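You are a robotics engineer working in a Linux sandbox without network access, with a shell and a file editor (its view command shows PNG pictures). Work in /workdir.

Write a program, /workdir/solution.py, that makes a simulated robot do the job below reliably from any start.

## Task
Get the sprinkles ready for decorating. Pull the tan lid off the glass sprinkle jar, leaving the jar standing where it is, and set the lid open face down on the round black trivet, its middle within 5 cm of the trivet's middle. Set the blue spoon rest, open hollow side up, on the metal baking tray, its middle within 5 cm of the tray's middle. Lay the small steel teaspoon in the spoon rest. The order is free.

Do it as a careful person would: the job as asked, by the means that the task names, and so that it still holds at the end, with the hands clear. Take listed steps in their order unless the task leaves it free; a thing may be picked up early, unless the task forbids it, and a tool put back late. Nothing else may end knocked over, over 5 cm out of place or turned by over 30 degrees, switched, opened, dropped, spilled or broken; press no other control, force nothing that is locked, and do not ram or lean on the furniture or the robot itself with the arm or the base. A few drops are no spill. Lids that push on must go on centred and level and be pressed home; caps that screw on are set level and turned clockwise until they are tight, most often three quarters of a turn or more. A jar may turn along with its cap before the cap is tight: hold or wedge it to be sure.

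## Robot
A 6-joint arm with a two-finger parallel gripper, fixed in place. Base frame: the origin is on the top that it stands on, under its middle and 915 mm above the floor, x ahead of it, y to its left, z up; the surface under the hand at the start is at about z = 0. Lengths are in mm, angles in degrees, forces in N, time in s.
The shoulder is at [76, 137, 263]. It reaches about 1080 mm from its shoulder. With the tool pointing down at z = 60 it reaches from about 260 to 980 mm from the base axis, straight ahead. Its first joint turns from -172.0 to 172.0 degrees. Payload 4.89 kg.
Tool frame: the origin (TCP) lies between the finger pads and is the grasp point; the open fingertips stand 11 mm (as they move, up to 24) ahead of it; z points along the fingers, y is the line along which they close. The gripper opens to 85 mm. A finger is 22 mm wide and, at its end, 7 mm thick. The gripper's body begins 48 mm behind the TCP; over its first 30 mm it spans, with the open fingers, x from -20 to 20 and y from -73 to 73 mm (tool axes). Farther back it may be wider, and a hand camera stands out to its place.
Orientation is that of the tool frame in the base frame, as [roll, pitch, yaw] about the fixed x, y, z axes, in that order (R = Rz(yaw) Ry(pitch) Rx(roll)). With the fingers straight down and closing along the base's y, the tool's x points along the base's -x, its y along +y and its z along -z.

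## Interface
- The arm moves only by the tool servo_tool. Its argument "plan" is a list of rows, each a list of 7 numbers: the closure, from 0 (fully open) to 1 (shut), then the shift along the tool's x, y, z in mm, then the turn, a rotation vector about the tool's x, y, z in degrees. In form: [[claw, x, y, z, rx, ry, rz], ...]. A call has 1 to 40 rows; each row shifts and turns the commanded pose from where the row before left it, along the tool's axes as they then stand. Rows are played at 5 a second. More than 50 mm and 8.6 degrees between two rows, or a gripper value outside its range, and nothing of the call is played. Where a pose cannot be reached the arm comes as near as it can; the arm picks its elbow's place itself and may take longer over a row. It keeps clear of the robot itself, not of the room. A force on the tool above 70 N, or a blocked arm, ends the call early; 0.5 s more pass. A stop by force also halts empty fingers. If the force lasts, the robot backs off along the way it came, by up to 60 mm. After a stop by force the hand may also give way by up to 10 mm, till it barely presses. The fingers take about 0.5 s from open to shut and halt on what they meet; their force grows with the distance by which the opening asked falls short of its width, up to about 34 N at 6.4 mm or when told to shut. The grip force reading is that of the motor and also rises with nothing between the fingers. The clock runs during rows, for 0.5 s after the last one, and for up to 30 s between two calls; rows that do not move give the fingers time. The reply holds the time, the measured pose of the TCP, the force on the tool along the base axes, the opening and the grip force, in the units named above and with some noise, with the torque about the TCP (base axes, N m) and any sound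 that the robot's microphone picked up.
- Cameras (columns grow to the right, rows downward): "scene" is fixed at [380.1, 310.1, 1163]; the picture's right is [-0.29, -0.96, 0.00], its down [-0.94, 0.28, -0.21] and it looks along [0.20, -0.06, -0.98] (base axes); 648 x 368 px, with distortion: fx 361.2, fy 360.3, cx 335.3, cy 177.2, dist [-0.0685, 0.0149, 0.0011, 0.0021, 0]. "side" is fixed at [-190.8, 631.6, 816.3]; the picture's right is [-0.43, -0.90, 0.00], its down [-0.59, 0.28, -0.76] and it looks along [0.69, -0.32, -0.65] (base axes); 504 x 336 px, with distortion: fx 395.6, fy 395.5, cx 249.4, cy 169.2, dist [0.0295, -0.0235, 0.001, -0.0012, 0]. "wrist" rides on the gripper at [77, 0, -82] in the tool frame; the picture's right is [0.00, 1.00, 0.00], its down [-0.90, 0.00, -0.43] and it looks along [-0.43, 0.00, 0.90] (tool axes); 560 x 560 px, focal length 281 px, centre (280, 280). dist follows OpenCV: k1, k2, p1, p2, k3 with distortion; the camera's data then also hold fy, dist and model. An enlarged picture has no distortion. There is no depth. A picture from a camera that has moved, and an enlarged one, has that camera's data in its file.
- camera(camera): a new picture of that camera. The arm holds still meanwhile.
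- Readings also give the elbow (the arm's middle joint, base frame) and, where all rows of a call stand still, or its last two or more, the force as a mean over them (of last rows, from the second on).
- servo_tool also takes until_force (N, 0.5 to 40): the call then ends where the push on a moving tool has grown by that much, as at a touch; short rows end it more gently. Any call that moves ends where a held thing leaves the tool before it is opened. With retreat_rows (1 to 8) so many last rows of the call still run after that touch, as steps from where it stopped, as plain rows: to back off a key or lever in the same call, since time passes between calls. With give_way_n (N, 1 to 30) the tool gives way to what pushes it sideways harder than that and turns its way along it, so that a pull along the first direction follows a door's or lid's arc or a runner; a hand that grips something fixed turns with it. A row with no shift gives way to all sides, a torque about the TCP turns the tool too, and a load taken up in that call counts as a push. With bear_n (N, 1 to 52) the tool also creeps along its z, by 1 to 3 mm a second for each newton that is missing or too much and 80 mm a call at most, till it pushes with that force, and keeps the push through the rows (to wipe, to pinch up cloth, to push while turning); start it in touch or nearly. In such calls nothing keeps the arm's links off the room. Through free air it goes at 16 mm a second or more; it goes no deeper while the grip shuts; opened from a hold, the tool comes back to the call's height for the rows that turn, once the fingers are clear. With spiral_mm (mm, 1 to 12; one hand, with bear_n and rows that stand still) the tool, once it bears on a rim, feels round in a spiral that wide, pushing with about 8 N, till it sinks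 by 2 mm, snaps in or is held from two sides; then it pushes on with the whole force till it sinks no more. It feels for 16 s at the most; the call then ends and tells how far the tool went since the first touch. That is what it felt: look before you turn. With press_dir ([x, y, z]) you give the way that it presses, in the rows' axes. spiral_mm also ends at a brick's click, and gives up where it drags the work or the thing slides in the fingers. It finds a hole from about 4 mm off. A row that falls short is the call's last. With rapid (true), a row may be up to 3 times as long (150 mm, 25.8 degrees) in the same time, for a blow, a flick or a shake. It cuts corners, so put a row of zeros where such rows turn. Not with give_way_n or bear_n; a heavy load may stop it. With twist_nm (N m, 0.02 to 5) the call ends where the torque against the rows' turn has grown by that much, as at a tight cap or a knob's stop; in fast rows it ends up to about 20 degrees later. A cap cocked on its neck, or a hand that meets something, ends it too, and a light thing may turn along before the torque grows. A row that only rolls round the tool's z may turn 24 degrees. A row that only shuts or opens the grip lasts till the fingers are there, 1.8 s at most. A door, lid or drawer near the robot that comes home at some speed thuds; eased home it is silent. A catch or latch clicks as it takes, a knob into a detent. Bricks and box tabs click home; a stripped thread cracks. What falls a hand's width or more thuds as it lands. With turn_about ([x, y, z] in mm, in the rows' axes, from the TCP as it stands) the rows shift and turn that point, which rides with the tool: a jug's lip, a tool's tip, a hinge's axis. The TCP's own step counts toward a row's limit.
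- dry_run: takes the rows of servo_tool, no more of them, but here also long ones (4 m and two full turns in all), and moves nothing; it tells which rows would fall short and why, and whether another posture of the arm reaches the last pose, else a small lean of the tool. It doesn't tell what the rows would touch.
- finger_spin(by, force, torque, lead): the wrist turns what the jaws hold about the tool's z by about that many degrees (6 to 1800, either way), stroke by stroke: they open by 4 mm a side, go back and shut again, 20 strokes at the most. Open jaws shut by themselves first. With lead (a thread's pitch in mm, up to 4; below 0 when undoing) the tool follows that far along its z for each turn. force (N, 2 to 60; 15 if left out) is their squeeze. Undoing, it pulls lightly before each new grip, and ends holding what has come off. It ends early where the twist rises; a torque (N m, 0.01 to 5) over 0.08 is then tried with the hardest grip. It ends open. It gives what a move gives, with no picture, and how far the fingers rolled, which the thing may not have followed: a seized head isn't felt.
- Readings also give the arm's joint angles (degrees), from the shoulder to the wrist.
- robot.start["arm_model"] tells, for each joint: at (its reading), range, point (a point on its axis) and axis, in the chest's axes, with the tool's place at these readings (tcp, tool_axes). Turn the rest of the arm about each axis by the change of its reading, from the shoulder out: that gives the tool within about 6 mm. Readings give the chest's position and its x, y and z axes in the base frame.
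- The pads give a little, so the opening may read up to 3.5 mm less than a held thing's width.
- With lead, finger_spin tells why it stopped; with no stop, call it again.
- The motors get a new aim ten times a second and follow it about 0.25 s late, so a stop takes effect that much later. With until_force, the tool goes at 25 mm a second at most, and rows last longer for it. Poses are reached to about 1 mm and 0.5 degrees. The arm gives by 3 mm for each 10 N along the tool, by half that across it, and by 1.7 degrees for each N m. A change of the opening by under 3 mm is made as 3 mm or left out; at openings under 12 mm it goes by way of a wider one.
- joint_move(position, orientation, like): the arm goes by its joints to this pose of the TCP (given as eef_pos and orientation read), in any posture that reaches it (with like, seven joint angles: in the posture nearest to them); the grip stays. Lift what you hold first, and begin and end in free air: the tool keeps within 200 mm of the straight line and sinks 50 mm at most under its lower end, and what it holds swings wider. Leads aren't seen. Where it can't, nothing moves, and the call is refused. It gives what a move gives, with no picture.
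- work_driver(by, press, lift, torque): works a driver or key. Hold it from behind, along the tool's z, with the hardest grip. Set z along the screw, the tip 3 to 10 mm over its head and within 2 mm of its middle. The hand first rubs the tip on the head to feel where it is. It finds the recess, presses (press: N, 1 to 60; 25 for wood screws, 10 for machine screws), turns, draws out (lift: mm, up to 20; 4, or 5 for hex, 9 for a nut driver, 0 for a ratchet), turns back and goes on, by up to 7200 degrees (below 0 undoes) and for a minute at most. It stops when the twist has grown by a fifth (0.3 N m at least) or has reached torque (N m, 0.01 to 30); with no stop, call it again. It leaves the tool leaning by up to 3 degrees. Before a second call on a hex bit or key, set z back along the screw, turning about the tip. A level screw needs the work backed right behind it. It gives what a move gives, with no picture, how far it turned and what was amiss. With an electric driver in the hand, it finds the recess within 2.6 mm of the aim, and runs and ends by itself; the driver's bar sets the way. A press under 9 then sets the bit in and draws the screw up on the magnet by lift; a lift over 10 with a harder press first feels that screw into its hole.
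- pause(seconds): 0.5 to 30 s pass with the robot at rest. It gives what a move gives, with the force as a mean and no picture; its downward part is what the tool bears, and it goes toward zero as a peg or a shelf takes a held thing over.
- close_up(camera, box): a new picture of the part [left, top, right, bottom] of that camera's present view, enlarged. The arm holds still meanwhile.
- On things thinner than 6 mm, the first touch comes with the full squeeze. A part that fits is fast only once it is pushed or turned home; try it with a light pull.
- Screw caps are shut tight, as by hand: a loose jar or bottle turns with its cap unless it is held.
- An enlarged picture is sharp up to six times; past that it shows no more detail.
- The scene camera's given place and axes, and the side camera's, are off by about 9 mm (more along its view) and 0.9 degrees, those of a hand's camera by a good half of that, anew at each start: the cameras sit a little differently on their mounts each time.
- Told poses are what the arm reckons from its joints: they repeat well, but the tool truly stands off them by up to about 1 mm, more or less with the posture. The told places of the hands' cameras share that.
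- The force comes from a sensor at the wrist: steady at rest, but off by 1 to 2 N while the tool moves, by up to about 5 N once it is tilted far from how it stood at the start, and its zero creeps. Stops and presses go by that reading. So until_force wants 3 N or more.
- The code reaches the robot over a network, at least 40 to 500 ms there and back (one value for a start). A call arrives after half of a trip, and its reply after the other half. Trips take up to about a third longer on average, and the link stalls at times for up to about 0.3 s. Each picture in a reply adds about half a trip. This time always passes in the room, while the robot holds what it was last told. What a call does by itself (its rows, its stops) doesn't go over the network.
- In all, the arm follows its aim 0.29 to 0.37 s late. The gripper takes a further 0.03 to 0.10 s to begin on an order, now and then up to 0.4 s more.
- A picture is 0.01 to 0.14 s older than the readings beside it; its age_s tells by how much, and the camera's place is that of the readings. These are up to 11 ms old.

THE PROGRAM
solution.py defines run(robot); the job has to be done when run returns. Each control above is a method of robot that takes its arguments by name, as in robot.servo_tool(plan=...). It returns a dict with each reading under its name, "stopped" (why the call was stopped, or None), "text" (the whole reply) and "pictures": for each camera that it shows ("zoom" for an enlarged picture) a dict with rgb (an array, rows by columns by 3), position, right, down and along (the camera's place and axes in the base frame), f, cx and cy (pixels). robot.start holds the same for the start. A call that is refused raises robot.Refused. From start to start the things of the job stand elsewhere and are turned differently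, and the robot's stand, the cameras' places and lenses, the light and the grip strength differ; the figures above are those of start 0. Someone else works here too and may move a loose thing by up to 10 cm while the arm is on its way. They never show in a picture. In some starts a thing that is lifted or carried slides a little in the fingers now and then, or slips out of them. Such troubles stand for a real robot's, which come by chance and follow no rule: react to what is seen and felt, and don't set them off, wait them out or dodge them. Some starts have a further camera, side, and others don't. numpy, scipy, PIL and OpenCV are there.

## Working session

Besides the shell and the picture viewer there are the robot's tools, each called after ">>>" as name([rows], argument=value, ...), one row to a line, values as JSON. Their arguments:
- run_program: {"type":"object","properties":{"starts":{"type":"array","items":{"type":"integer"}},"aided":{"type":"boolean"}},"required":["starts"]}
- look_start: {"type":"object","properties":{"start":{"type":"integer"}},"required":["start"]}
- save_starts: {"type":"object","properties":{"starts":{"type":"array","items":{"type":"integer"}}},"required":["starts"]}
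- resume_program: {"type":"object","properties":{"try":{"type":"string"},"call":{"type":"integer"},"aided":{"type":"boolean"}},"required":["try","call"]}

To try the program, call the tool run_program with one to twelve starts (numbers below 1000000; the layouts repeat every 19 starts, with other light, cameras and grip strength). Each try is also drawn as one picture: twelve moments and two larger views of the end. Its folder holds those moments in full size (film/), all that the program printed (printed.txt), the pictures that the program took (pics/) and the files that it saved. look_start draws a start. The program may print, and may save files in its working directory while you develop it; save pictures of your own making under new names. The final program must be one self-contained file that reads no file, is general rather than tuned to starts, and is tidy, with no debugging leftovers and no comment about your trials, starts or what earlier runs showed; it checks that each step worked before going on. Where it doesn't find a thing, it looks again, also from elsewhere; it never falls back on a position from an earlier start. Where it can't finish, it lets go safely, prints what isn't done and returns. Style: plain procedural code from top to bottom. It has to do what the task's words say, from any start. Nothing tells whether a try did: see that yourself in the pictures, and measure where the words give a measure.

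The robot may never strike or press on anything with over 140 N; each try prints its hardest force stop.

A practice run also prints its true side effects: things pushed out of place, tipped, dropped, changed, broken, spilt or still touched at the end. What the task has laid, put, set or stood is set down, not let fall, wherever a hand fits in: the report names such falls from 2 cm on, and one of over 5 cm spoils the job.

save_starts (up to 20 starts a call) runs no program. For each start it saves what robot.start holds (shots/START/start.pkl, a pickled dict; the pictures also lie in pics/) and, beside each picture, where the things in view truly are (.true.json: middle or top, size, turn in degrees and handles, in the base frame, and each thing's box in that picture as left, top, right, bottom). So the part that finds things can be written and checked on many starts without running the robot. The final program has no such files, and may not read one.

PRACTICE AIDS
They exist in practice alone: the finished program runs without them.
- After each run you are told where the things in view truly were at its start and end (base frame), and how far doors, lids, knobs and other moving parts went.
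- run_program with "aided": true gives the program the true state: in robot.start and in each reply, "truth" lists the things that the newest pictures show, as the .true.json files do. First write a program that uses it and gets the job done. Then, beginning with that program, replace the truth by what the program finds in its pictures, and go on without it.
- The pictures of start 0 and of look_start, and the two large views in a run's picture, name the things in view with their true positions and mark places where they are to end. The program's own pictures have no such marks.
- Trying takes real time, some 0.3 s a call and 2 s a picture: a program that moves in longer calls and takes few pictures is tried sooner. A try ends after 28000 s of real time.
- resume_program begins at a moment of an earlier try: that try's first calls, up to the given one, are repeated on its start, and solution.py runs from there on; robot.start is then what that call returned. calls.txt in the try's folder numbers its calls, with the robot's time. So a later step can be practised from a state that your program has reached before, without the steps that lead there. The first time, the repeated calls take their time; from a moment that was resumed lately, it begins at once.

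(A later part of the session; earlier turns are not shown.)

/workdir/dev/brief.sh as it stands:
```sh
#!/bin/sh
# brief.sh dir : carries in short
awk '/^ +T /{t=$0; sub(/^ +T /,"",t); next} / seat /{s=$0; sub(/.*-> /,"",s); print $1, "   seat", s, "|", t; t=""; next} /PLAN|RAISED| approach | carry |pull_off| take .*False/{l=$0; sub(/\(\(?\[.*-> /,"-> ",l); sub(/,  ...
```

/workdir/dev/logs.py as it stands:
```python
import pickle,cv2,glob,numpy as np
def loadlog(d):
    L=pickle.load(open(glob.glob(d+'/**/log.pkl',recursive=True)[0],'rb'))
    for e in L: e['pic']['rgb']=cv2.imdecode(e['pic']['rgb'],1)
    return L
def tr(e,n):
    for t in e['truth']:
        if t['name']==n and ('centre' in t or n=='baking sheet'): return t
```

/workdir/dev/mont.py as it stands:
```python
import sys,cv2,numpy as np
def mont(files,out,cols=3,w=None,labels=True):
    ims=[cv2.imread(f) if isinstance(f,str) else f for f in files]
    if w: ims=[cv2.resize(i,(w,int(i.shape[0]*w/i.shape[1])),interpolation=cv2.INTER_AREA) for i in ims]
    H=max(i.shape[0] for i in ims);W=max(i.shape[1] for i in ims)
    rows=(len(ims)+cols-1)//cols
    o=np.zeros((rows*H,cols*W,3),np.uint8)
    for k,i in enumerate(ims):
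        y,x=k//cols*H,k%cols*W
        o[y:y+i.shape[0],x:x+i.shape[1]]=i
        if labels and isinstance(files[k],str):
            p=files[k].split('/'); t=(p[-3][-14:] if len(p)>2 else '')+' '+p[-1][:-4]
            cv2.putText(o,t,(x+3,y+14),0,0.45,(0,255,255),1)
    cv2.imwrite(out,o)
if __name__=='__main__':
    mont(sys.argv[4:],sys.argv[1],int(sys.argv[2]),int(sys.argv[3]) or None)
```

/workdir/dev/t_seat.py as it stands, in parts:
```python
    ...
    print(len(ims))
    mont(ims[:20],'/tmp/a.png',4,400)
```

```bash
cd /workdir && for s in 9 11 16; do echo == $s; dev/brief.sh 031_start$s 170; grep -A3 -B2 "left the tool" runs/031_start$s/trace.txt | grep -v RAISED | cut -c1-200; done
```

```text
== 9
  32.0 approach (lid, [931.4, -92.9, 85.0] y0 s0.85, -> (hold(0,180,-10,11.0), 300) [0.4s]
44.3    seat sunk 7.6 tipped 7.1 s0.71 [0.1s] | 
  52.8 pull_off () -> None [0.0s]
  52.8 PLAN 38 high 6 [(932, -92, 112, -420), (843, -81, 112, -420), (756, -66, 44, -421), (678, -28, 44, -429), (600, 10, 44, -437), (522, 49, 44, -445), (443, 87, 44, -
54.1    seat sunk 7.0 tipped 1.3 s0.59 [0.1s] | lid [932.0, -93.0, 123.0] t1 off [0.7, -0.9, -1.1] foot 112 jar [927.0, -95.0, 47.0] t0
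57.2    seat sunk 6.7 tipped 2.1 s0.71 [0.1s] | lid [808.0, -77.0, 57.0] t1 off [0.7, -0.2, -0.9] foot 45
59.9    seat sunk 6.3 tipped 1.9 s0.64 [0.1s] | lid [694.0, -35.0, 55.0] t1 off [-0.4, -0.4, -1.3] foot 44
62.5    seat sunk 5.9 tipped 1.9 s0.57 [0.1s] | lid [584.0, 17.0, 56.0] t1 off [0.1, -0.8, -0.7] foot 44
65.2    seat sunk 7.2 tipped 2.9 s0.61 [0.1s] | lid [475.0, 71.0, 55.0] t1 off [0.3, -0.4, -0.9] foot 43
67.8    seat sunk 6.5 tipped 1.9 s0.77 [0.1s] | lid [365.0, 125.0, 55.0] t1 off [-0.2, -0.5, -1.2] foot 44
  69.4 carry -> True [0.4s]
  97.7 approach (spoon rest, [293.4, -260.5, 2.0] y232 s0.91, -> (hold(-25,180,0,1), 231.6) [0.1s]
110.1    seat sunk 6.4 tipped 1.2 s0.54 [0.1s] | lid [334.0, 138.0, 32.0] t1 off [0.2, -0.7, -0.0] foot 20
 110.1 PLAN 26 high 0 [(294, -261, 44, -128), (383, -270, 44, -128), (471, -280, 44, -128), (560, -289, 44, -129), (648, -298, 44, -129), (736, -307, 44, -129)] [0.1s]
 112.2 carry (([294.4, -261.0, 44.0] y-128 s0.00, [312.0, -262.9, 44.0] y-128 s0.00, [329.7, -264.7, 44.0] y-128 s0.00, [347.4, -266.6, 44.0] y-128 s0.00), ()) RAISED Stu
 112.2 bring (tray, f, ()) RAISED Stuck('a move was stopped: stopped in row 4: the held thing left the tool; the commanded pose is now the measured one')
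 112.2 rest_step (()) RAISED Stuck('a move was stopped: stopped in row 4: the held thing left the tool; the commanded pose is now the measured one')
 128.8 approach (spoon rest, [295.1, -260.0, 2.0] y232 s0.91, -> (hold(-25,180,0,1), 231.77) [0.1s]
141.0    seat sunk 6.4 tipped 0.2 s0.58 [0.1s] | spoon rest [294.0, -261.0, 14.0] t0 off [-0.2, -0.0, -42.8] foot 43
 141.0 PLAN 26 high 0 [(296, -260, 44, -128), (386, -268, 44, -128), (475, -277, 44, -129), (564, -285, 44, -129), (654, -294, 44, -129), (743, -302, 44, -130)] [0.1s]
143.4    seat sunk 6.5 tipped 0.1 s0.59 [0.1s] | spoon rest [295.0, -261.0, 56.0] t1 off [-0.9, -1.5, -1.7] foot 44
146.0    seat sunk 5.6 tipped 0.2 s0.60 [0.1s] | spoon rest [420.0, -274.0, 56.0] t2 off [-1.2, -1.6, -2.0] foot 44
148.7    seat sunk 6.5 tipped 0.7 s0.55 [0.1s] | spoon rest [545.0, -284.0, 56.0] t1 off [-1.4, -1.1, -1.7] foot 44
151.3    seat sunk 4.8 tipped 3.0 s0.58 [0.1s] | spoon rest [670.0, -296.0, 56.0] t4 off [-1.7, -0.8, -2.7] foot 45
 153.4 carry -> True [0.4s]
 192.6 approach (teaspoon, [939.1, 50.5, 1.0] y134 s0.78, -> (hold(-12,180,0,1.5), 133.58) [0.1s]
 207.7 approach (teaspoon, [939.8, 51.1, 1.0] y135 s0.75, -> (hold(-12,180,0,1.5), 135.22) [0.1s]
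 207.7 take (teaspoon, [939.1, 50.5, 1.0] y134 s0.78, -> False [4.6s]
 233.1 approach (teaspoon, [952.9, -31.6, 1.0] y129 s0.73, -> (hold(-12,0,-10,1.5), 129.41) [0.1s]
 243.3 take (teaspoon, [952.9, -31.6, 1.0] y129 s0.73, -> False [2.2s]
 258.8 approach (teaspoon, [952.6, -32.6, 1.0] y129 s0.75, -> (hold(-12,0,0,1.5), 128.93) [0.1s]
 268.6 take (teaspoon, [952.6, -32.6, 1.0] y129 s0.75, -> False [2.1s]
 283.9 approach (teaspoon, [952.7, -32.5, 1.0] y129 s0.74, -> (hold(-12,0,-20,1.5), 129.13) [0.1s]
 298.2 PLAN 48 high 8 [(953, -33, 112, -231), (882, -85, 112, -231), (829, -128, 44, -242), (816, -153, 52, -275), (804, -178, 52, -309), (791, -203, 52, -342), (778, -22
 317.2 carry -> True [0.0s]
 110.1 take (spoon rest, [293.4, -260.5, 2.0] y232 s0.91, ([736.3, -307.5, 4.0] y51 s0.00, [736.3, -307.5, 4.0] y231 s0.00), ()) -> True [0.5s]
 110.1 PLAN 26 high 0 [(294, -261, 44, -128), (383, -270, 44, -128), (471, -280, 44, -128), (560, -289, 44, -129), (648, -298, 44, -129), (736, -307, 44, -129)] [0.1s]
 112.2   servo_tool n4 [309.7, -241.4, 64.3] [179.9, -0.3, -128.4] F[-0.2, -0.1, 0.2] M[0.02, -0.06, 0.01] w0.0 g33.1 stopped in row 4: the held thing left the tool; the commanded pose is now the meas
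            T spoon rest [294.0, -261.0, 14.0] t0 off [-0.2, -0.0, -42.8] foot 43
 113.8   servo_tool n1 [309.7, -241.4, 64.3] [179.9, -0.3, -128.4] F[-0.38, -0.16, -0.23] M[0.02, -0.04, 0.01] w66.4 g0.0  
 115.2   servo_tool n3 [309.9, -241.1, 94.4] [179.9, -0.2, -128.4] F[-0.6, -0.2, -0.2] M[0.04, -0.09, 0.0] w66.4 g0.1  
 116.6   servo_tool n2 [309.7, -241.2, 173.5] [179.9, -0.3, -128.4] F[0.0, 0.2, -0.2] M[-0.01, 0.0, -0.01] w66.4 g0.0  
== 11
  30.0 approach (lid, [934.4, -128.0, 85.0] y0 s0.88, -> (hold(0,180,-20,11.0), 300) [0.4s]
42.0    seat sunk 7.9 tipped 8.1 s0.70 [0.1s] | 
  50.1 pull_off () -> None [0.0s]
  50.1 PLAN 41 high 7 [(933, -127, 112, -420), (848, -145, 112, -424), (769, -140, 44, -441), (689, -135, 44, -457), (610, -130, 44, -474), (530, -126, 44, -490), (450, -
51.6    seat sunk 7.6 tipped 11.0 s0.73 [0.1s] | lid [933.0, -128.0, 125.0] t0 off [0.1, -0.6, 0.5] foot 112 jar [928.0, -129.0, 47.0] t0
54.6    seat sunk 6.3 tipped 5.2 s0.62 [0.1s] | lid [817.0, -143.0, 62.0] t1 off [0.0, -0.5, 0.3] foot 49
57.2    seat sunk 5.2 tipped 2.1 s0.62 [0.1s] | lid [705.0, -136.0, 57.0] t0 off [0.1, -0.0, 0.4] foot 44
59.8    seat sunk 4.3 tipped 1.7 s0.68 [0.1s] | lid [593.0, -129.0, 56.0] t0 off [-0.8, 0.3, -0.0] foot 44
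62.4    seat sunk 11.5 tipped 1.5 s0.51 [0.1s] | lid [481.0, -123.0, 51.0] t0 off [-0.8, -0.7, -5.6] foot 44
65.0    seat sunk 11.6 tipped 3.9 s0.70 [0.1s] | lid [371.0, -116.0, 51.0] t0 off [-0.3, 0.2, -5.9] foot 44
  67.1 carry -> True [0.4s]
  90.9 approach (spoon rest, [413.4, -458.2, 2.0] y187 s0.93, -> (hold(-25,180,0,1), 187.16) [0.1s]
102.9    seat sunk 5.2 tipped 0.5 s0.53 [0.1s] | lid [291.0, -112.0, 31.0] t0 off [-0.4, -0.3, -5.4] foot 24
 102.9 PLAN 20 high 0 [(415, -459, 44, -173), (475, -401, 44, -182), (533, -345, 44, -197), (592, -289, 44, -212)] [0.1s]
 105.1 carry (([415.1, -458.9, 44.0] y-173 s0.00, [427.9, -446.6, 44.0] y-173 s0.00, [440.3, -434.6, 44.0] y-174 s0.00, [452.0, -423.4, 44.0] y-177 s0.00), ()) RAISED Stu
 105.1 bring (tray, f, ()) RAISED Stuck('a move was stopped: stopped in row 4: the held thing left the tool; the commanded pose is now the measured one')
 105.1 rest_step (()) RAISED Stuck('a move was stopped: stopped in row 4: the held thing left the tool; the commanded pose is now the measured one')
 119.8 approach (spoon rest, [414.7, -459.4, 2.0] y186 s0.93, -> (hold(-25,180,0,1), 186.28) [0.1s]
132.2    seat sunk 1.2 tipped -2.2 s0.50 [0.1s] | spoon rest [415.0, -458.0, 14.0] t0 off [0.2, 1.0, -43.7] foot 44
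 132.2 PLAN 20 high 0 [(415, -460, 44, -174), (475, -402, 44, -183), (534, -346, 44, -198), (592, -290, 44, -212)] [0.1s]
134.4    seat sunk 8.3 tipped 2.6 s0.51 [0.1s] | spoon rest [414.0, -460.0, 55.0] t0 off [-0.9, 0.2, -3.0] foot 44
 134.4 carry -> False [0.1s]
 154.3 approach (spoon rest, [415.0, -461.4, 2.0] y186 s0.93, -> (hold(-40,180,0,1), 186.04) [0.1s]
166.4    seat sunk 0.6 tipped -0.7 s0.54 [0.1s] | spoon rest [415.0, -460.0, 14.0] t0 off [-0.6, 0.2, -3.0] foot 3
 166.4 PLAN 20 high 0 [(417, -461, 44, -174), (476, -403, 44, -183), (534, -346, 44, -197), (591, -290, 44, -212)] [0.1s]
168.7    seat sunk 7.8 tipped 1.5 s0.53 [0.1s] | spoon rest [415.0, -461.0, 56.0] t0 off [-1.5, 0.1, -2.3] foot 44
 168.7 carry -> False [0.1s]
 187.6 approach (spoon rest, [414.9, -461.9, 2.0] y186 s0.93, -> (hold(-25,180,-10,1), 185.82) [0.1s]
199.8    seat sunk 3.6 tipped 0.4 s0.61 [0.1s] | spoon rest [415.0, -460.0, 14.0] t0 off [-1.2, 0.9, -2.4] foot 2
 199.8 PLAN 20 high 0 [(415, -462, 44, -174), (473, -405, 44, -183), (529, -349, 44, -197), (585, -294, 44, -211)] [0.1s]
202.1    seat sunk 3.7 tipped 0.9 s0.57 [0.1s] | spoon rest [415.0, -462.0, 56.0] t0 off [-0.4, 0.2, -1.9] foot 44
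204.8    seat sunk 4.0 tipped -1.1 s0.53 [0.1s] | spoon rest [496.0, -382.0, 56.0] t0 off [-0.3, 0.3, -2.4] foot 44
207.4    seat sunk 2.8 tipped 1.6 s0.69 [0.1s] | spoon rest [574.0, -305.0, 55.0] t1 off [0.3, 0.5, -2.7] foot 44
 209.6 carry -> True [0.3s]
 238.4 approach (teaspoon, [867.0, 87.2, 1.0] y130 s0.49, -> (hold(-36,180,-10,1.5), 129.6) [0.0s]
 256.7 take (teaspoon, [867.0, 87.2, 1.0] y130 s0.49, -> False [2.8s]
 273.2 approach (teaspoon, [865.8, 88.1, 1.0] y131 s0.67, -> (hold(-24,180,-20,1.5), 130.55) [0.1s]
 287.1 PLAN 36 high 0 [(866, 88, 44, -230), (864, 66, 44, -264), (860, 27, 49, -290), (851, -62, 46, -290), (813, -124, 44, -280), (748, -163, 52, -261), (684, -202, 52, 
 300.4 carry -> True [0.0s]
 102.9 take (spoon rest, [413.4, -458.2, 2.0] y187 s0.93, ([638.1, -244.3, 4.0] y137 s0.00, [638.1, -244.3, 4.0] y317 s0.00), ()) -> True [0.5s]
 102.9 PLAN 20 high 0 [(415, -459, 44, -173), (475, -401, 44, -182), (533, -345, 44, -197), (592, -289, 44, -212)] [0.1s]
 105.1   servo_tool n4 [439.6, -455.9, 65.2] [-179.9, -0.1, -172.9] F[-0.1, -0.2, -0.2] M[0.04, -0.03, -0.01] w0.0 g29.3 stopped in row 4: the held thing left the tool; the commanded pose is now the m
            T spoon rest [415.0, -458.0, 14.0] t0 off [0.2, 1.0, -43.7] foot 44
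 106.5   servo_tool n1 [439.6, -456.1, 65.2] [-180.0, -0.1, -172.9] F[0.12, -0.34, -0.36] M[0.05, 0.02, -0.01] w66.4 g0.1  
 107.9   servo_tool n3 [439.5, -456.2, 94.9] [-179.9, -0.1, -172.9] F[1.1, -0.1, -0.3] M[0.02, 0.14, -0.02] w66.4 g0.0  
 109.1   servo_tool n2 [440.1, -455.8, 175.8] [-179.9, -0.1, -172.9] F[0.1, 0.8, 0.0] M[-0.12, 0.0, -0.02] w66.4 g0.1  
== 16
  27.5 approach (lid, [970.2, -196.7, 85.0] y0 s0.90, -> (hold(0,180,-10,11.0), 0) [0.5s]
38.7    seat sunk 2.1 tipped -0.7 s0.61 [0.1s] | 
  46.2 pull_off () -> None [0.0s]
  46.2 PLAN 36 high 6 [(971, -196, 112, -360), (890, -165, 112, -357), (812, -133, 44, -347), (733, -102, 44, -338), (655, -71, 44, -328), (576, -40, 44, -319), (498, -9,
47.6    seat sunk 1.8 tipped 4.7 s0.62 [0.1s] | lid [969.0, -197.0, 125.0] t1 off [-1.1, -0.5, 0.6] foot 112 jar [969.0, -201.0, 47.0] t0
50.3    seat sunk 2.4 tipped 6.5 s0.63 [0.1s] | lid [857.0, -153.0, 58.0] t1 off [-1.6, -0.6, 1.0] foot 45
52.6    seat sunk 1.6 tipped 0.5 s0.65 [0.1s] | lid [748.0, -109.0, 57.0] t1 off [-0.8, -0.7, 0.8] foot 44
54.9    seat sunk 2.7 tipped 5.5 s0.55 [0.1s] | lid [639.0, -66.0, 57.0] t1 off [-0.3, -0.0, 1.3] foot 43
57.3    seat sunk 0.9 tipped -1.3 s0.56 [0.1s] | lid [529.0, -21.0, 58.0] t0 off [-0.7, 0.1, 1.4] foot 44
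  59.6 carry -> True [0.3s]
  82.3 approach (spoon rest, [318.3, -318.5, 2.0] y339 s0.92, -> (hold(-25,180,0,1), 338.77) [0.1s]
  93.8 approach (spoon rest, [318.5, -318.6, 2.0] y339 s0.90, -> (hold(-25,180,0,1), 338.57) [0.1s]
  96.0 approach (spoon rest, [396.4, -378.7, 2.0] y337 s0.76, -> (hold(-25,180,0,1), 336.76) [0.1s]
107.3    seat sunk -0.1 tipped -0.6 s0.54 [0.1s] | lid [419.0, 23.0, 31.0] t0 off [-0.3, -0.2, 1.4] foot 17
 107.3 PLAN 32 high 0 [(395, -377, 44, -382), (460, -354, 44, -366), (512, -336, 44, -338), (564, -317, 44, -310), (616, -299, 44, -282), (668, -280, 44, -254), (720, -26
109.2    seat sunk 0.7 tipped -0.5 s0.55 [0.1s] | spoon rest [396.0, -377.0, 55.0] t1 off [1.0, -0.1, -2.2] foot 43
 111.1 carry (([395.1, -377.3, 44.0] y-382 s0.00, [411.9, -371.4, 44.0] y-382 s0.00, [428.6, -365.4, 44.0] y-382 s0.00, [439.1, -361.7, 44.0] y-377 s0.00), ()) RAISED Stu
 111.1 bring (tray, f, ()) RAISED Stuck('a move was stopped: stopped in row 6: the held thing left the tool; the commanded pose is now the measured one')
 111.1 rest_step (()) RAISED Stuck('a move was stopped: stopped in row 6: the held thing left the tool; the commanded pose is now the measured one')
 126.0 approach (spoon rest, [421.6, -363.4, 2.0] y339 s0.94, -> (hold(-25,180,0,1), 339.27) [0.1s]
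137.3    seat sunk 4.5 tipped 0.3 s0.63 [0.1s] | spoon rest [420.0, -363.0, 14.0] t16 off [-39.6, -7.6, -43.6] foot 44
 137.3 PLAN 31 high 0 [(421, -364, 44, -381), (484, -343, 44, -363), (533, -326, 44, -335), (583, -310, 44, -306), (633, -293, 44, -278), (683, -277, 44, -249), (733, -26
139.2    seat sunk 3.7 tipped 0.7 s0.63 [0.1s] | spoon rest [420.0, -363.0, 56.0] t16 off [-0.7, 0.2, -2.2] foot 44
141.6    seat sunk 4.8 tipped 0.6 s0.62 [0.1s] | spoon rest [504.0, -336.0, 56.0] t17 off [-0.6, 0.4, -1.7] foot 44
143.9    seat sunk 6.1 tipped 4.0 s0.54 [0.1s] | spoon rest [573.0, -313.0, 55.0] t17 off [0.3, -0.5, -2.9] foot 44
146.2    seat sunk 10.3 tipped 11.3 s0.45 [0.1s] | spoon rest [643.0, -291.0, 51.0] t23 off [0.2, -0.2, -6.4] foot 43
 148.8 carry -> False [0.4s]
 164.7 approach (spoon rest, [706.6, -268.2, 2.0] y122 s0.95, -> (hold(-25,180,0,1), 121.66) [0.1s]
176.1    seat sunk 5.1 tipped 1.4 s0.53 [0.1s] | spoon rest [703.0, -270.0, 21.0] t23 off [0.2, -0.0, -3.0] foot 10
 176.1 PLAN 5 high 0 [(707, -268, 44, -238)] [0.1s]
 178.1 carry (([707.2, -268.2, 44.0] y-238 s0.00, [716.4, -268.2, 44.0] y-235 s0.00, [724.1, -268.2, 44.0] y-230 s0.00, [731.7, -268.2, 44.0] y-225 s0.00), ()) RAISED Stu
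 178.1 bring (tray, f, ()) RAISED Stuck('a move was stopped: stopped in row 4: the held thing left the tool; the commanded pose is now the measured one')
 178.1 rest_step (()) RAISED Stuck('a move was stopped: stopped in row 4: the held thing left the tool; the commanded pose is now the measured one')
 189.3 approach (spoon rest, [707.6, -272.2, 2.0] y122 s0.95, -> (hold(-25,180,0,1), 122.03) [0.1s]
201.0    seat sunk 4.7 tipped 1.6 s0.52 [0.1s] | spoon rest [708.0, -272.0, 18.0] t0 off [1.6, -3.9, -36.6] foot 41
 201.0 PLAN 5 high 0 [(709, -272, 44, -238)] [0.1s]
202.9    seat sunk -2.1 tipped -0.5 s0.55 [0.1s] | spoon rest [706.0, -271.0, 53.0] t0 off [-1.0, 0.5, -1.1] foot 40
 204.6 carry -> True [0.1s]
 246.3 approach (teaspoon, [940.4, 50.5, 1.0] y134 s0.52, -> (hold(-12,180,0,1.5), 133.73) [0.1s]
 259.2 PLAN 23 high 0 [(941, 50, 44, -225), (930, -30, 44, -224), (871, -97, 44, -223), (812, -165, 52, -222), (753, -233, 52, -220)] [0.1s]
 268.4 carry -> True [0.0s]
 109.2 seat () -> sunk 0.7 tipped -0.5 s0.55 [0.1s]
 109.2 has_slid () -> False [0.1s]
 111.1   servo_tool n7 [434.7, -352.7, 65.1] [179.8, 0.1, -6.2] F[0.2, 0.1, 0.1] M[-0.02, 0.02, 0.01] w0.0 g25.7 stopped in row 6: the held thing left the tool; the commanded pose is now the measured 
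            T spoon rest [420.0, -363.0, 14.0] t16 off [-39.6, -7.6, -43.6] foot 44
 112.6   servo_tool n1 [434.9, -352.6, 65.1] [179.8, 0.0, -6.2] F[-0.04, 0.06, -0.11] M[-0.04, 0.06, 0.0] w66.5 g0.1  
 114.0   servo_tool n3 [434.8, -352.3, 95.0] [179.8, 0.0, -6.2] F[0.7, -0.6, -0.5] M[0.07, 0.08, -0.01] w66.5 g0.0  
 115.1   servo_tool n2 [434.4, -352.2, 175.0] [179.8, 0.0, -6.2] F[0.2, 0.0, -0.2] M[-0.01, 0.01, -0.01] w66.5 g0.0  
--
 176.1 take (spoon rest, [706.6, -268.2, 2.0] y122 s0.95, ([739.4, -268.2, 4.0] y140 s0.00, [739.4, -268.2, 4.0] y320 s0.00), ()) -> True [0.6s]
 176.1 PLAN 5 high 0 [(707, -268, 44, -238)] [0.1s]
 178.1   servo_tool n4 [719.5, -289.4, 62.1] [-179.9, -0.2, 121.7] F[0.3, 0.0, 0.1] M[-0.02, 0.04, -0.01] w0.0 g8.4 stopped in row 4: the held thing left the tool; the commanded pose is now the measur
            T spoon rest [708.0, -272.0, 18.0] t0 off [1.6, -3.9, -36.6] foot 41
 179.4   servo_tool n1 [719.6, -289.4, 62.2] [-179.8, -0.3, 121.7] F[0.53, -0.05, -0.13] M[0.01, 0.1, -0.01] w66.5 g0.1  
 180.8   servo_tool n3 [719.6, -288.9, 91.9] [-179.8, -0.2, 121.7] F[0.5, 0.0, -0.3] M[-0.01, 0.05, 0.01] w66.5 g0.1  
 181.9   servo_tool n2 [719.9, -289.7, 172.6] [-179.9, -0.2, 121.7] F[0.0, 0.1, 0.1] M[-0.03, 0.0, 0.0] w66.5 g0.0  
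```

```bash
cd /workdir && grep -n "teaspoon" runs/031_start10/trace.txt | cut -c1-220 | head -50
```

```text
207: 160.9 search (view, teaspoon, [636.4, -173.1, 2.0], 110) -> () [0.8s]
211: 166.7 search (view, teaspoon, [933.8, -111.4, 0.0], 260) -> ([978.9, -118.1, 1.0] y257 s0.31, [1042.3, -104.9, 1.0] y217 s0.30, [814.0, -174.4, 1.0] y144 s0.29, [956.5, -153.5, 1.0] y24 s0.27) [1.8s]
213: 166.7 search (view, teaspoon, [978.9, -118.1, 1.0], 25) -> () [0.6s]
215: 166.7 search (view, teaspoon, [1042.3, -104.9, 1.0], 25) -> () [0.5s]
217: 166.7 search (view, teaspoon, [814.0, -174.4, 1.0], 25) -> () [0.6s]
219: 166.7 search (view, teaspoon, [956.5, -153.5, 1.0], 25) -> () [0.6s]
223: 176.1 search (view, teaspoon, [828.9, -43.4, 0.0], 260) -> ([953.4, -198.7, 1.0] y38 s0.28, [981.2, -92.2, 1.0] y177 s0.27) [1.8s]
225: 176.1 search (view, teaspoon, [953.4, -198.7, 1.0], 25) -> () [0.5s]
227: 176.1 search (view, teaspoon, [981.2, -92.2, 1.0], 25) -> () [0.6s]
231: 183.4 search (view, teaspoon, [789.4, -256.5, 0.0], 260) -> ([791.9, -355.2, 1.0] y216 s0.31, [715.1, -431.0, 1.0] y214 s0.27) [1.4s]
233: 183.4 search (view, teaspoon, [791.9, -355.2, 1.0], 25) -> () [0.5s]
235: 183.4 search (view, teaspoon, [715.1, -431.0, 1.0], 25) -> () [0.5s]
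239: 192.6 search (view, teaspoon, [811.9, 172.6, 0.0], 260) -> ([842.2, 185.7, 1.0] y124 s0.46, [748.1, 158.3, 1.0] y6 s0.29) [1.5s]
241: 192.6 search (view, teaspoon, [842.2, 185.7, 1.0], 25) -> ([841.9, 186.4, 1.0] y124 s0.66) [0.6s]
244: 192.6 locate (teaspoon) -> [841.9, 186.4, 1.0] y124 s0.66 [12.4s]
248: 201.2 approach (teaspoon, [841.9, 186.4, 1.0] y124 s0.66, ([626.3, -163.5, 19.0] y136 s0.00), ()) -> (hold(-12,180,0,1.5), 124.29) [0.1s]
250: 201.2 search (view, teaspoon, [841.9, 186.4, 1.0], 130) -> ([841.9, 186.2, 1.0] y124 s0.57, [769.7, 148.4, 1.0] y191 s0.31, [865.8, 218.3, 1.0] y139 s0.29) [1.1s]
252: 201.2 search (view, teaspoon, [841.9, 186.2, 1.0], 25) -> ([841.9, 186.4, 1.0] y124 s0.67) [0.5s]
261: 213.9 search (view, teaspoon, [841.9, 186.4, 1.0], 7) -> () [0.5s]
265: 219.0 approach (teaspoon, [841.9, 186.4, 1.0] y124 s0.67, ([626.3, -163.5, 19.0] y136 s0.00), ()) -> (hold(-12,180,0,1.5), 124.25) [0.1s]
267: 219.0 search (view, teaspoon, [841.9, 186.4, 1.0], 130) -> ([804.7, 121.1, 1.0] y123 s0.36, [715.5, 153.2, 1.0] y21 s0.29, [785.3, 177.6, 1.0] y115 s0.27) [0.9s]
269: 219.0 search (view, teaspoon, [804.7, 121.1, 1.0], 25) -> () [0.6s]
271: 219.0 search (view, teaspoon, [715.5, 153.2, 1.0], 25) -> () [0.6s]
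273: 219.0 search (view, teaspoon, [785.3, 177.6, 1.0], 25) -> () [0.5s]
274: 219.0 take (teaspoon, [841.9, 186.4, 1.0] y124 s0.66, ([626.3, -163.5, 19.0] y136 s0.00), ((-12, 180, 0))) -> False [5.1s]
282: 227.9 search (view, teaspoon, [636.7, -173.0, 2.0], 110) -> () [0.7s]
286: 233.9 search (view, teaspoon, [841.9, 186.4, 1.0], 260) -> ([785.0, 177.3, 1.0] y115 s0.37) [1.7s]
288: 233.9 search (view, teaspoon, [785.0, 177.3, 1.0], 25) -> ([784.8, 177.7, 1.0] y115 s0.55) [0.5s]
291: 233.9 locate (teaspoon) -> [784.8, 177.7, 1.0] y115 s0.55 [2.5s]
295: 240.9 approach (teaspoon, [784.8, 177.7, 1.0] y115 s0.55, ([626.6, -163.3, 19.0] y136 s0.00), ((-12, 180, 0))) -> (hold(-36,180,0,1.5), 115.11) [0.1s]
297: 240.9 search (view, teaspoon, [784.8, 177.7, 1.0], 130) -> ([785.1, 177.4, 1.0] y115 s0.46, [841.7, 63.7, 1.0] y277 s0.38, [804.6, 139.1, 1.0] y132 s0.34, [860.9, 229.3, 1.0] y132 s0.29) [1.0s]
299: 240.9 search (view, teaspoon, [785.1, 177.4, 1.0], 25) -> ([784.4, 177.2, 1.0] y114 s0.57) [0.7s]
307: 252.9 take (teaspoon, [784.8, 177.7, 1.0] y115 s0.55, ([626.6, -163.3, 19.0] y136 s0.00), ((-12, 180, 0), (-36, 180, 0))) -> False [2.0s]
315: 256.8 search (view, teaspoon, [636.8, -173.1, 2.0], 110) -> () [0.9s]
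319: 263.3 search (view, teaspoon, [784.4, 177.2, 1.0], 260) -> ([840.3, 72.1, 1.0] y283 s0.41, [785.9, 177.9, 1.0] y116 s0.39, [804.6, 140.0, 1.0] y132 s0.32, [933.5, 189.1, 1.0] y345 s0.28) [1.8s]
321: 263.3 search (view, teaspoon, [840.3, 72.1, 1.0], 25) -> () [0.6s]
323: 263.3 search (view, teaspoon, [785.9, 177.9, 1.0], 25) -> ([784.9, 177.6, 1.0] y114 s0.48) [0.6s]
326: 263.3 locate (teaspoon) -> [784.9, 177.6, 1.0] y114 s0.48 [3.4s]
330: 271.2 approach (teaspoon, [784.9, 177.6, 1.0] y114 s0.48, ([626.7, -163.4, 19.0] y136 s0.00), ((-12, 180, 0), (-36, 180, 0))) -> (hold(-24,180,0,1.5), 114.5) [0.1s]
332: 271.2 search (view, teaspoon, [784.9, 177.6, 1.0], 130) -> ([785.3, 177.8, 1.0] y115 s0.46, [814.1, 47.3, 1.0] y113 s0.32, [802.9, 139.4, 1.0] y133 s0.29, [842.2, 72.1, 1.0] y284 s0.27) [1.2s]
334: 271.2 search (view, teaspoon, [785.3, 177.8, 1.0], 25) -> ([784.3, 177.2, 1.0] y114 s0.54) [0.6s]
342: 283.2 take (teaspoon, [784.9, 177.6, 1.0] y114 s0.48, ([626.7, -163.4, 19.0] y136 s0.00), ((-12, 180, 0), (-36, 180, 0), (-24, 180, 0))) -> False [2.0s]
350: 287.1 search (view, teaspoon, [636.8, -173.0, 2.0], 110) -> () [0.9s]
354: 293.4 search (view, teaspoon, [784.3, 177.2, 1.0], 260) -> ([617.9, 15.6, 1.0] y135 s0.35, [782.8, 177.0, 1.0] y112 s0.30, [826.3, 48.4, 1.0] y309 s0.27, [919.3, 190.5, 1.0] y336 s0.26) [1.9s]
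356: 293.4 search (view, teaspoon, [617.9, 15.6, 1.0], 25) -> () [0.6s]
358: 293.4 search (view, teaspoon, [782.8, 177.0, 1.0], 25) -> () [0.6s]
360: 293.4 search (view, teaspoon, [826.3, 48.4, 1.0], 25) -> () [0.6s]
362: 293.4 search (view, teaspoon, [919.3, 190.5, 1.0], 25) -> () [0.6s]
366: 304.9 search (view, teaspoon, [784.3, 177.2, 1.0], 260) -> ([854.8, 241.2, 1.0] y129 s0.32) [1.8s]
368: 304.9 search (view, teaspoon, [854.8, 241.2, 1.0], 25) -> () [0.7s]
```

```bash
cd /workdir && sed -n 248,345p runs/031_start10/trace.txt | grep -v "search\|travel" | cut -c1-200; cat > dev/pics.py <<'E'
import sys; sys.path.insert(0,'dev')
from logs import *
from mont import mont
L=loadlog('runs/'+sys.argv[1]); ims=[]
for t in sys.argv[4:]:
    im=L[int(t)]['pic']['rgb'][...,::-1].copy(); cv2.putText(im,t,(5,25),0,0.8,(0,255,255),2); ims.append(im)
mont(ims,'/tmp/a.png',int(sys.argv[2]),int(sys.argv[3]))
E
```

```text
 201.2 approach (teaspoon, [841.9, 186.4, 1.0] y124 s0.66, ([626.3, -163.5, 19.0] y136 s0.00), ()) -> (hold(-12,180,0,1.5), 124.29) [0.1s]
 201.2 PIC 45 wrist
 201.2 PIC 46 zoom
 205.2   servo_tool n1 [848.2, 176.3, 130.6] [180.0, 0.0, 124.5] F[-0.1, 0.1, 0.5] M[-0.01, 0.01, 0.01] w30.0 g0.1  
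 209.7   servo_tool n9 [848.8, 176.8, 44.5] [-180.0, 0.0, 124.1] F[-0.4, 0.0, 0.4] M[-0.01, -0.04, 0.01] w30.0 g0.1  
 212.7   servo_tool n10 [849.2, 176.9, 29.4] [-179.7, 0.0, 124.1] F[0.0, 0.3, -0.1] M[-0.04, 0.0, 0.0] w30.0 g0.1 stopped in row 10: the force on the tool changed by as much as was asked; the commande
 212.7 feel_toward ([848.7, 176.4, 26.5], R) -> 2.98 [0.0s]
 213.9   servo_tool n1 [849.2, 176.8, 31.4] [-179.8, 0.1, 124.1] F[-0.1, 0.1, -0.3] M[-0.01, -0.01, 0.0] w30.0 g0.0  
 213.9 PIC 47 wrist
 217.3   servo_tool n7 [847.7, 175.5, 151.8] [179.7, -0.1, 124.1] F[-0.1, 0.5, 0.4] M[-0.06, 0.0, -0.03] w30.0 g0.2  
 219.0   servo_tool n1 [848.4, 176.3, 152.5] [-179.9, 0.1, 124.6] F[0.0, 0.0, 0.2] M[0.0, 0.02, -0.02] w30.0 g0.0  
 219.0 approach (teaspoon, [841.9, 186.4, 1.0] y124 s0.67, ([626.3, -163.5, 19.0] y136 s0.00), ()) -> (hold(-12,180,0,1.5), 124.25) [0.1s]
 219.0 PIC 48 wrist
 219.0 PIC 49 zoom
 219.0 PIC 50 zoom
 219.0 PIC 51 zoom
 219.0 take (teaspoon, [841.9, 186.4, 1.0] y124 s0.66, ([626.3, -163.5, 19.0] y136 s0.00), ((-12, 180, 0))) -> False [5.1s]
 219.0 spoon_step (((-12, 180, 0))) -> False [18.7s]
 227.9   servo_tool n14 [635.8, -186.8, 212.3] [179.9, 0.0, 89.8] F[0.0, -0.3, -0.1] M[0.05, 0.01, -0.02] w30.0 g0.1  
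 227.9 PIC 52 wrist
 227.9 locate (spoon rest) -> [636.7, -173.0, 2.0] y136 s0.94 [0.3s]
 227.9 PIC 53 wrist
 233.9   servo_tool n13 [870.4, 136.7, 206.2] [-179.9, -11.8, 119.9] F[0.0, 1.3, 0.8] M[-0.19, -0.02, -0.01] w30.0 g0.1  
 233.9 PIC 54 wrist
 233.9 PIC 55 zoom
 233.9 locate (teaspoon) -> [784.8, 177.7, 1.0] y115 s0.55 [2.5s]
 238.6   servo_tool n1 [870.4, 136.6, 206.0] [-179.9, -11.8, 119.8] F[-0.12, 1.39, 0.88] M[-0.19, -0.07, -0.01] w30.0 g0.0  
 240.9   servo_tool n4 [800.2, 144.9, 152.0] [-180.0, -0.4, 115.4] F[0.3, 0.3, 0.6] M[-0.04, 0.04, 0.0] w30.0 g0.0  
 240.9 approach (teaspoon, [784.8, 177.7, 1.0] y115 s0.55, ([626.6, -163.3, 19.0] y136 s0.00), ((-12, 180, 0))) -> (hold(-36,180,0,1.5), 115.11) [0.1s]
 240.9 PIC 56 wrist
 240.9 PIC 57 zoom
 245.2   servo_tool n1 [799.2, 144.5, 131.4] [179.7, 0.0, 114.4] F[-0.3, 0.7, 0.4] M[-0.11, -0.04, 0.01] w30.0 g0.1  
 249.5   servo_tool n9 [800.0, 144.1, 54.6] [-179.8, 0.2, 114.4] F[-0.3, 0.0, 0.8] M[0.0, -0.04, 0.0] w30.0 g0.0 stopped in row 9: the force on the tool changed by as much as was asked; the commanded 
 250.9   servo_tool n2 [799.9, 144.0, 54.0] [-179.8, 0.2, 114.4] F[0.3, 0.7, 0.3] M[-0.09, 0.04, 0.0] w30.0 g0.0 stopped in row 2: the force on the tool changed by as much as was asked; the commanded 
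 250.9 feel_toward ([799.3, 144.4, 26.5], R) -> 27.51 [0.0s]
 252.9   servo_tool n5 [799.4, 144.7, 152.1] [179.9, -0.3, 115.4] F[-0.2, 0.5, 0.6] M[-0.07, -0.04, -0.04] w30.0 g0.1  
 252.9 take (teaspoon, [784.8, 177.7, 1.0] y115 s0.55, ([626.6, -163.3, 19.0] y136 s0.00), ((-12, 180, 0), (-36, 180, 0))) -> False [2.0s]
 252.9 spoon_step (((-12, 180, 0), (-36, 180, 0))) -> False [5.6s]
 256.8   servo_tool n12 [636.9, -187.0, 213.1] [-179.9, -0.5, 90.1] F[0.4, 0.2, 0.6] M[-0.03, 0.08, -0.02] w30.0 g0.0  
 256.8 PIC 58 wrist
 256.8 locate (spoon rest) -> [636.8, -173.1, 2.0] y136 s0.94 [0.4s]
 256.8 PIC 59 wrist
 263.3   servo_tool n13 [792.1, 165.0, 211.6] [-179.9, 0.3, 119.8] F[-0.4, 0.3, 0.5] M[-0.03, -0.07, -0.01] w30.0 g0.1  
 263.3 PIC 60 wrist
 263.3 PIC 61 zoom
 263.3 PIC 62 zoom
 263.3 locate (teaspoon) -> [784.9, 177.6, 1.0] y114 s0.48 [3.4s]
 269.4   servo_tool n1 [791.7, 164.9, 211.6] [-179.9, 0.3, 119.8] F[-0.13, 0.21, 0.26] M[-0.05, -0.03, -0.01] w30.0 g0.1  
 271.2   servo_tool n2 [795.4, 155.4, 151.2] [179.7, -0.1, 114.6] F[0.3, 0.5, 0.8] M[-0.07, 0.05, -0.01] w30.0 g0.0  
 271.2 approach (teaspoon, [784.9, 177.6, 1.0] y114 s0.48, ([626.7, -163.4, 19.0] y136 s0.00), ((-12, 180, 0), (-36, 180, 0))) -> (hold(-24,180,0,1.5), 114.5) [0.1s]
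 271.2 PIC 63 wrist
 271.2 PIC 64 zoom
 275.4   servo_tool n1 [793.7, 155.5, 131.7] [-179.8, 0.2, 114.2] F[-0.1, 0.6, 1.1] M[-0.09, 0.0, -0.01] w30.0 g0.1  
 279.7   servo_tool n9 [793.6, 154.8, 57.0] [180.0, 0.0, 113.8] F[-0.7, -2.1, 2.8] M[-0.05, 0.04, 0.02] w30.0 g0.9 stopped in row 9: the force on the tool changed by as much as was asked; the commande
 281.2   servo_tool n2 [793.4, 155.7, 55.3] [-179.8, 0.0, 113.9] F[-1.1, -1.8, 3.2] M[-0.1, 0.02, 0.04] w30.4 g1.0 stopped in row 2: the force on the tool changed by as much as was asked; the commande
 281.2 feel_toward ([794.0, 155.3, 26.5], R) -> 28.81 [0.0s]
 283.2   servo_tool n5 [795.8, 155.0, 151.1] [179.5, -0.3, 114.3] F[-0.1, 0.2, -0.7] M[-0.03, 0.0, -0.04] w30.0 g0.0  
 283.2 take (teaspoon, [784.9, 177.6, 1.0] y114 s0.48, ([626.7, -163.4, 19.0] y136 s0.00), ((-12, 180, 0), (-36, 180, 0), (-24, 180, 0))) -> False [2.0s]
 283.2 spoon_step (((-12, 180, 0), (-36, 180, 0), (-24, 180, 0))) -> False [6.8s]
 287.1   servo_tool n12 [638.2, -187.8, 215.2] [-180.0, 0.2, 90.4] F[0.2, 1.2, 0.5] M[-0.15, 0.05, -0.01] w30.0 g0.0  
```

```bash
cd /workdir && python3 dev/pics.py 031_start10 3 520 45 47 48 54 55 56 57 60 63; grep -c . runs/031_start10/trace.txt; grep "wafer bowl" runs/031_start10/trace.txt | cut -c1-200 | head -20
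```

```text
1139
   0.0 search (view, wafer bowl, [240.0, 0.0, 0.0], 850) -> ([748.2, 96.8, 0.0] y0 s0.82) [0.3s]
  32.2 search (view, wafer bowl, [748.2, 96.8, 0.0], 110) -> ([748.7, 97.8, 0.0] y0 s0.73) [0.1s]
  36.6 search (view, wafer bowl, [748.7, 97.8, 0.0], 110) -> () [0.0s]
  96.7 search (view, wafer bowl, [748.7, 97.8, 0.0], 110) -> () [0.0s]
 192.6 search (view, wafer bowl, [748.7, 97.8, 0.0], 110) -> ([748.8, 100.5, 0.0] y0 s0.88) [0.1s]
 201.2 search (view, wafer bowl, [748.8, 100.5, 0.0], 110) -> ([747.8, 100.7, 0.0] y0 s0.80) [0.1s]
 233.9 search (view, wafer bowl, [747.8, 100.7, 0.0], 110) -> ([747.2, 99.6, 0.0] y0 s0.87) [0.1s]
 240.9 search (view, wafer bowl, [747.2, 99.6, 0.0], 110) -> ([747.6, 99.7, 0.0] y0 s0.71) [0.1s]
 263.3 search (view, wafer bowl, [747.6, 99.7, 0.0], 110) -> ([748.8, 99.8, 0.0] y0 s0.76) [0.1s]
 271.2 search (view, wafer bowl, [748.8, 99.8, 0.0], 110) -> ([748.9, 100.8, 0.0] y0 s0.70) [0.1s]
 685.9 search (view, wafer bowl, [748.9, 100.8, 0.0], 110) -> () [0.0s]
```

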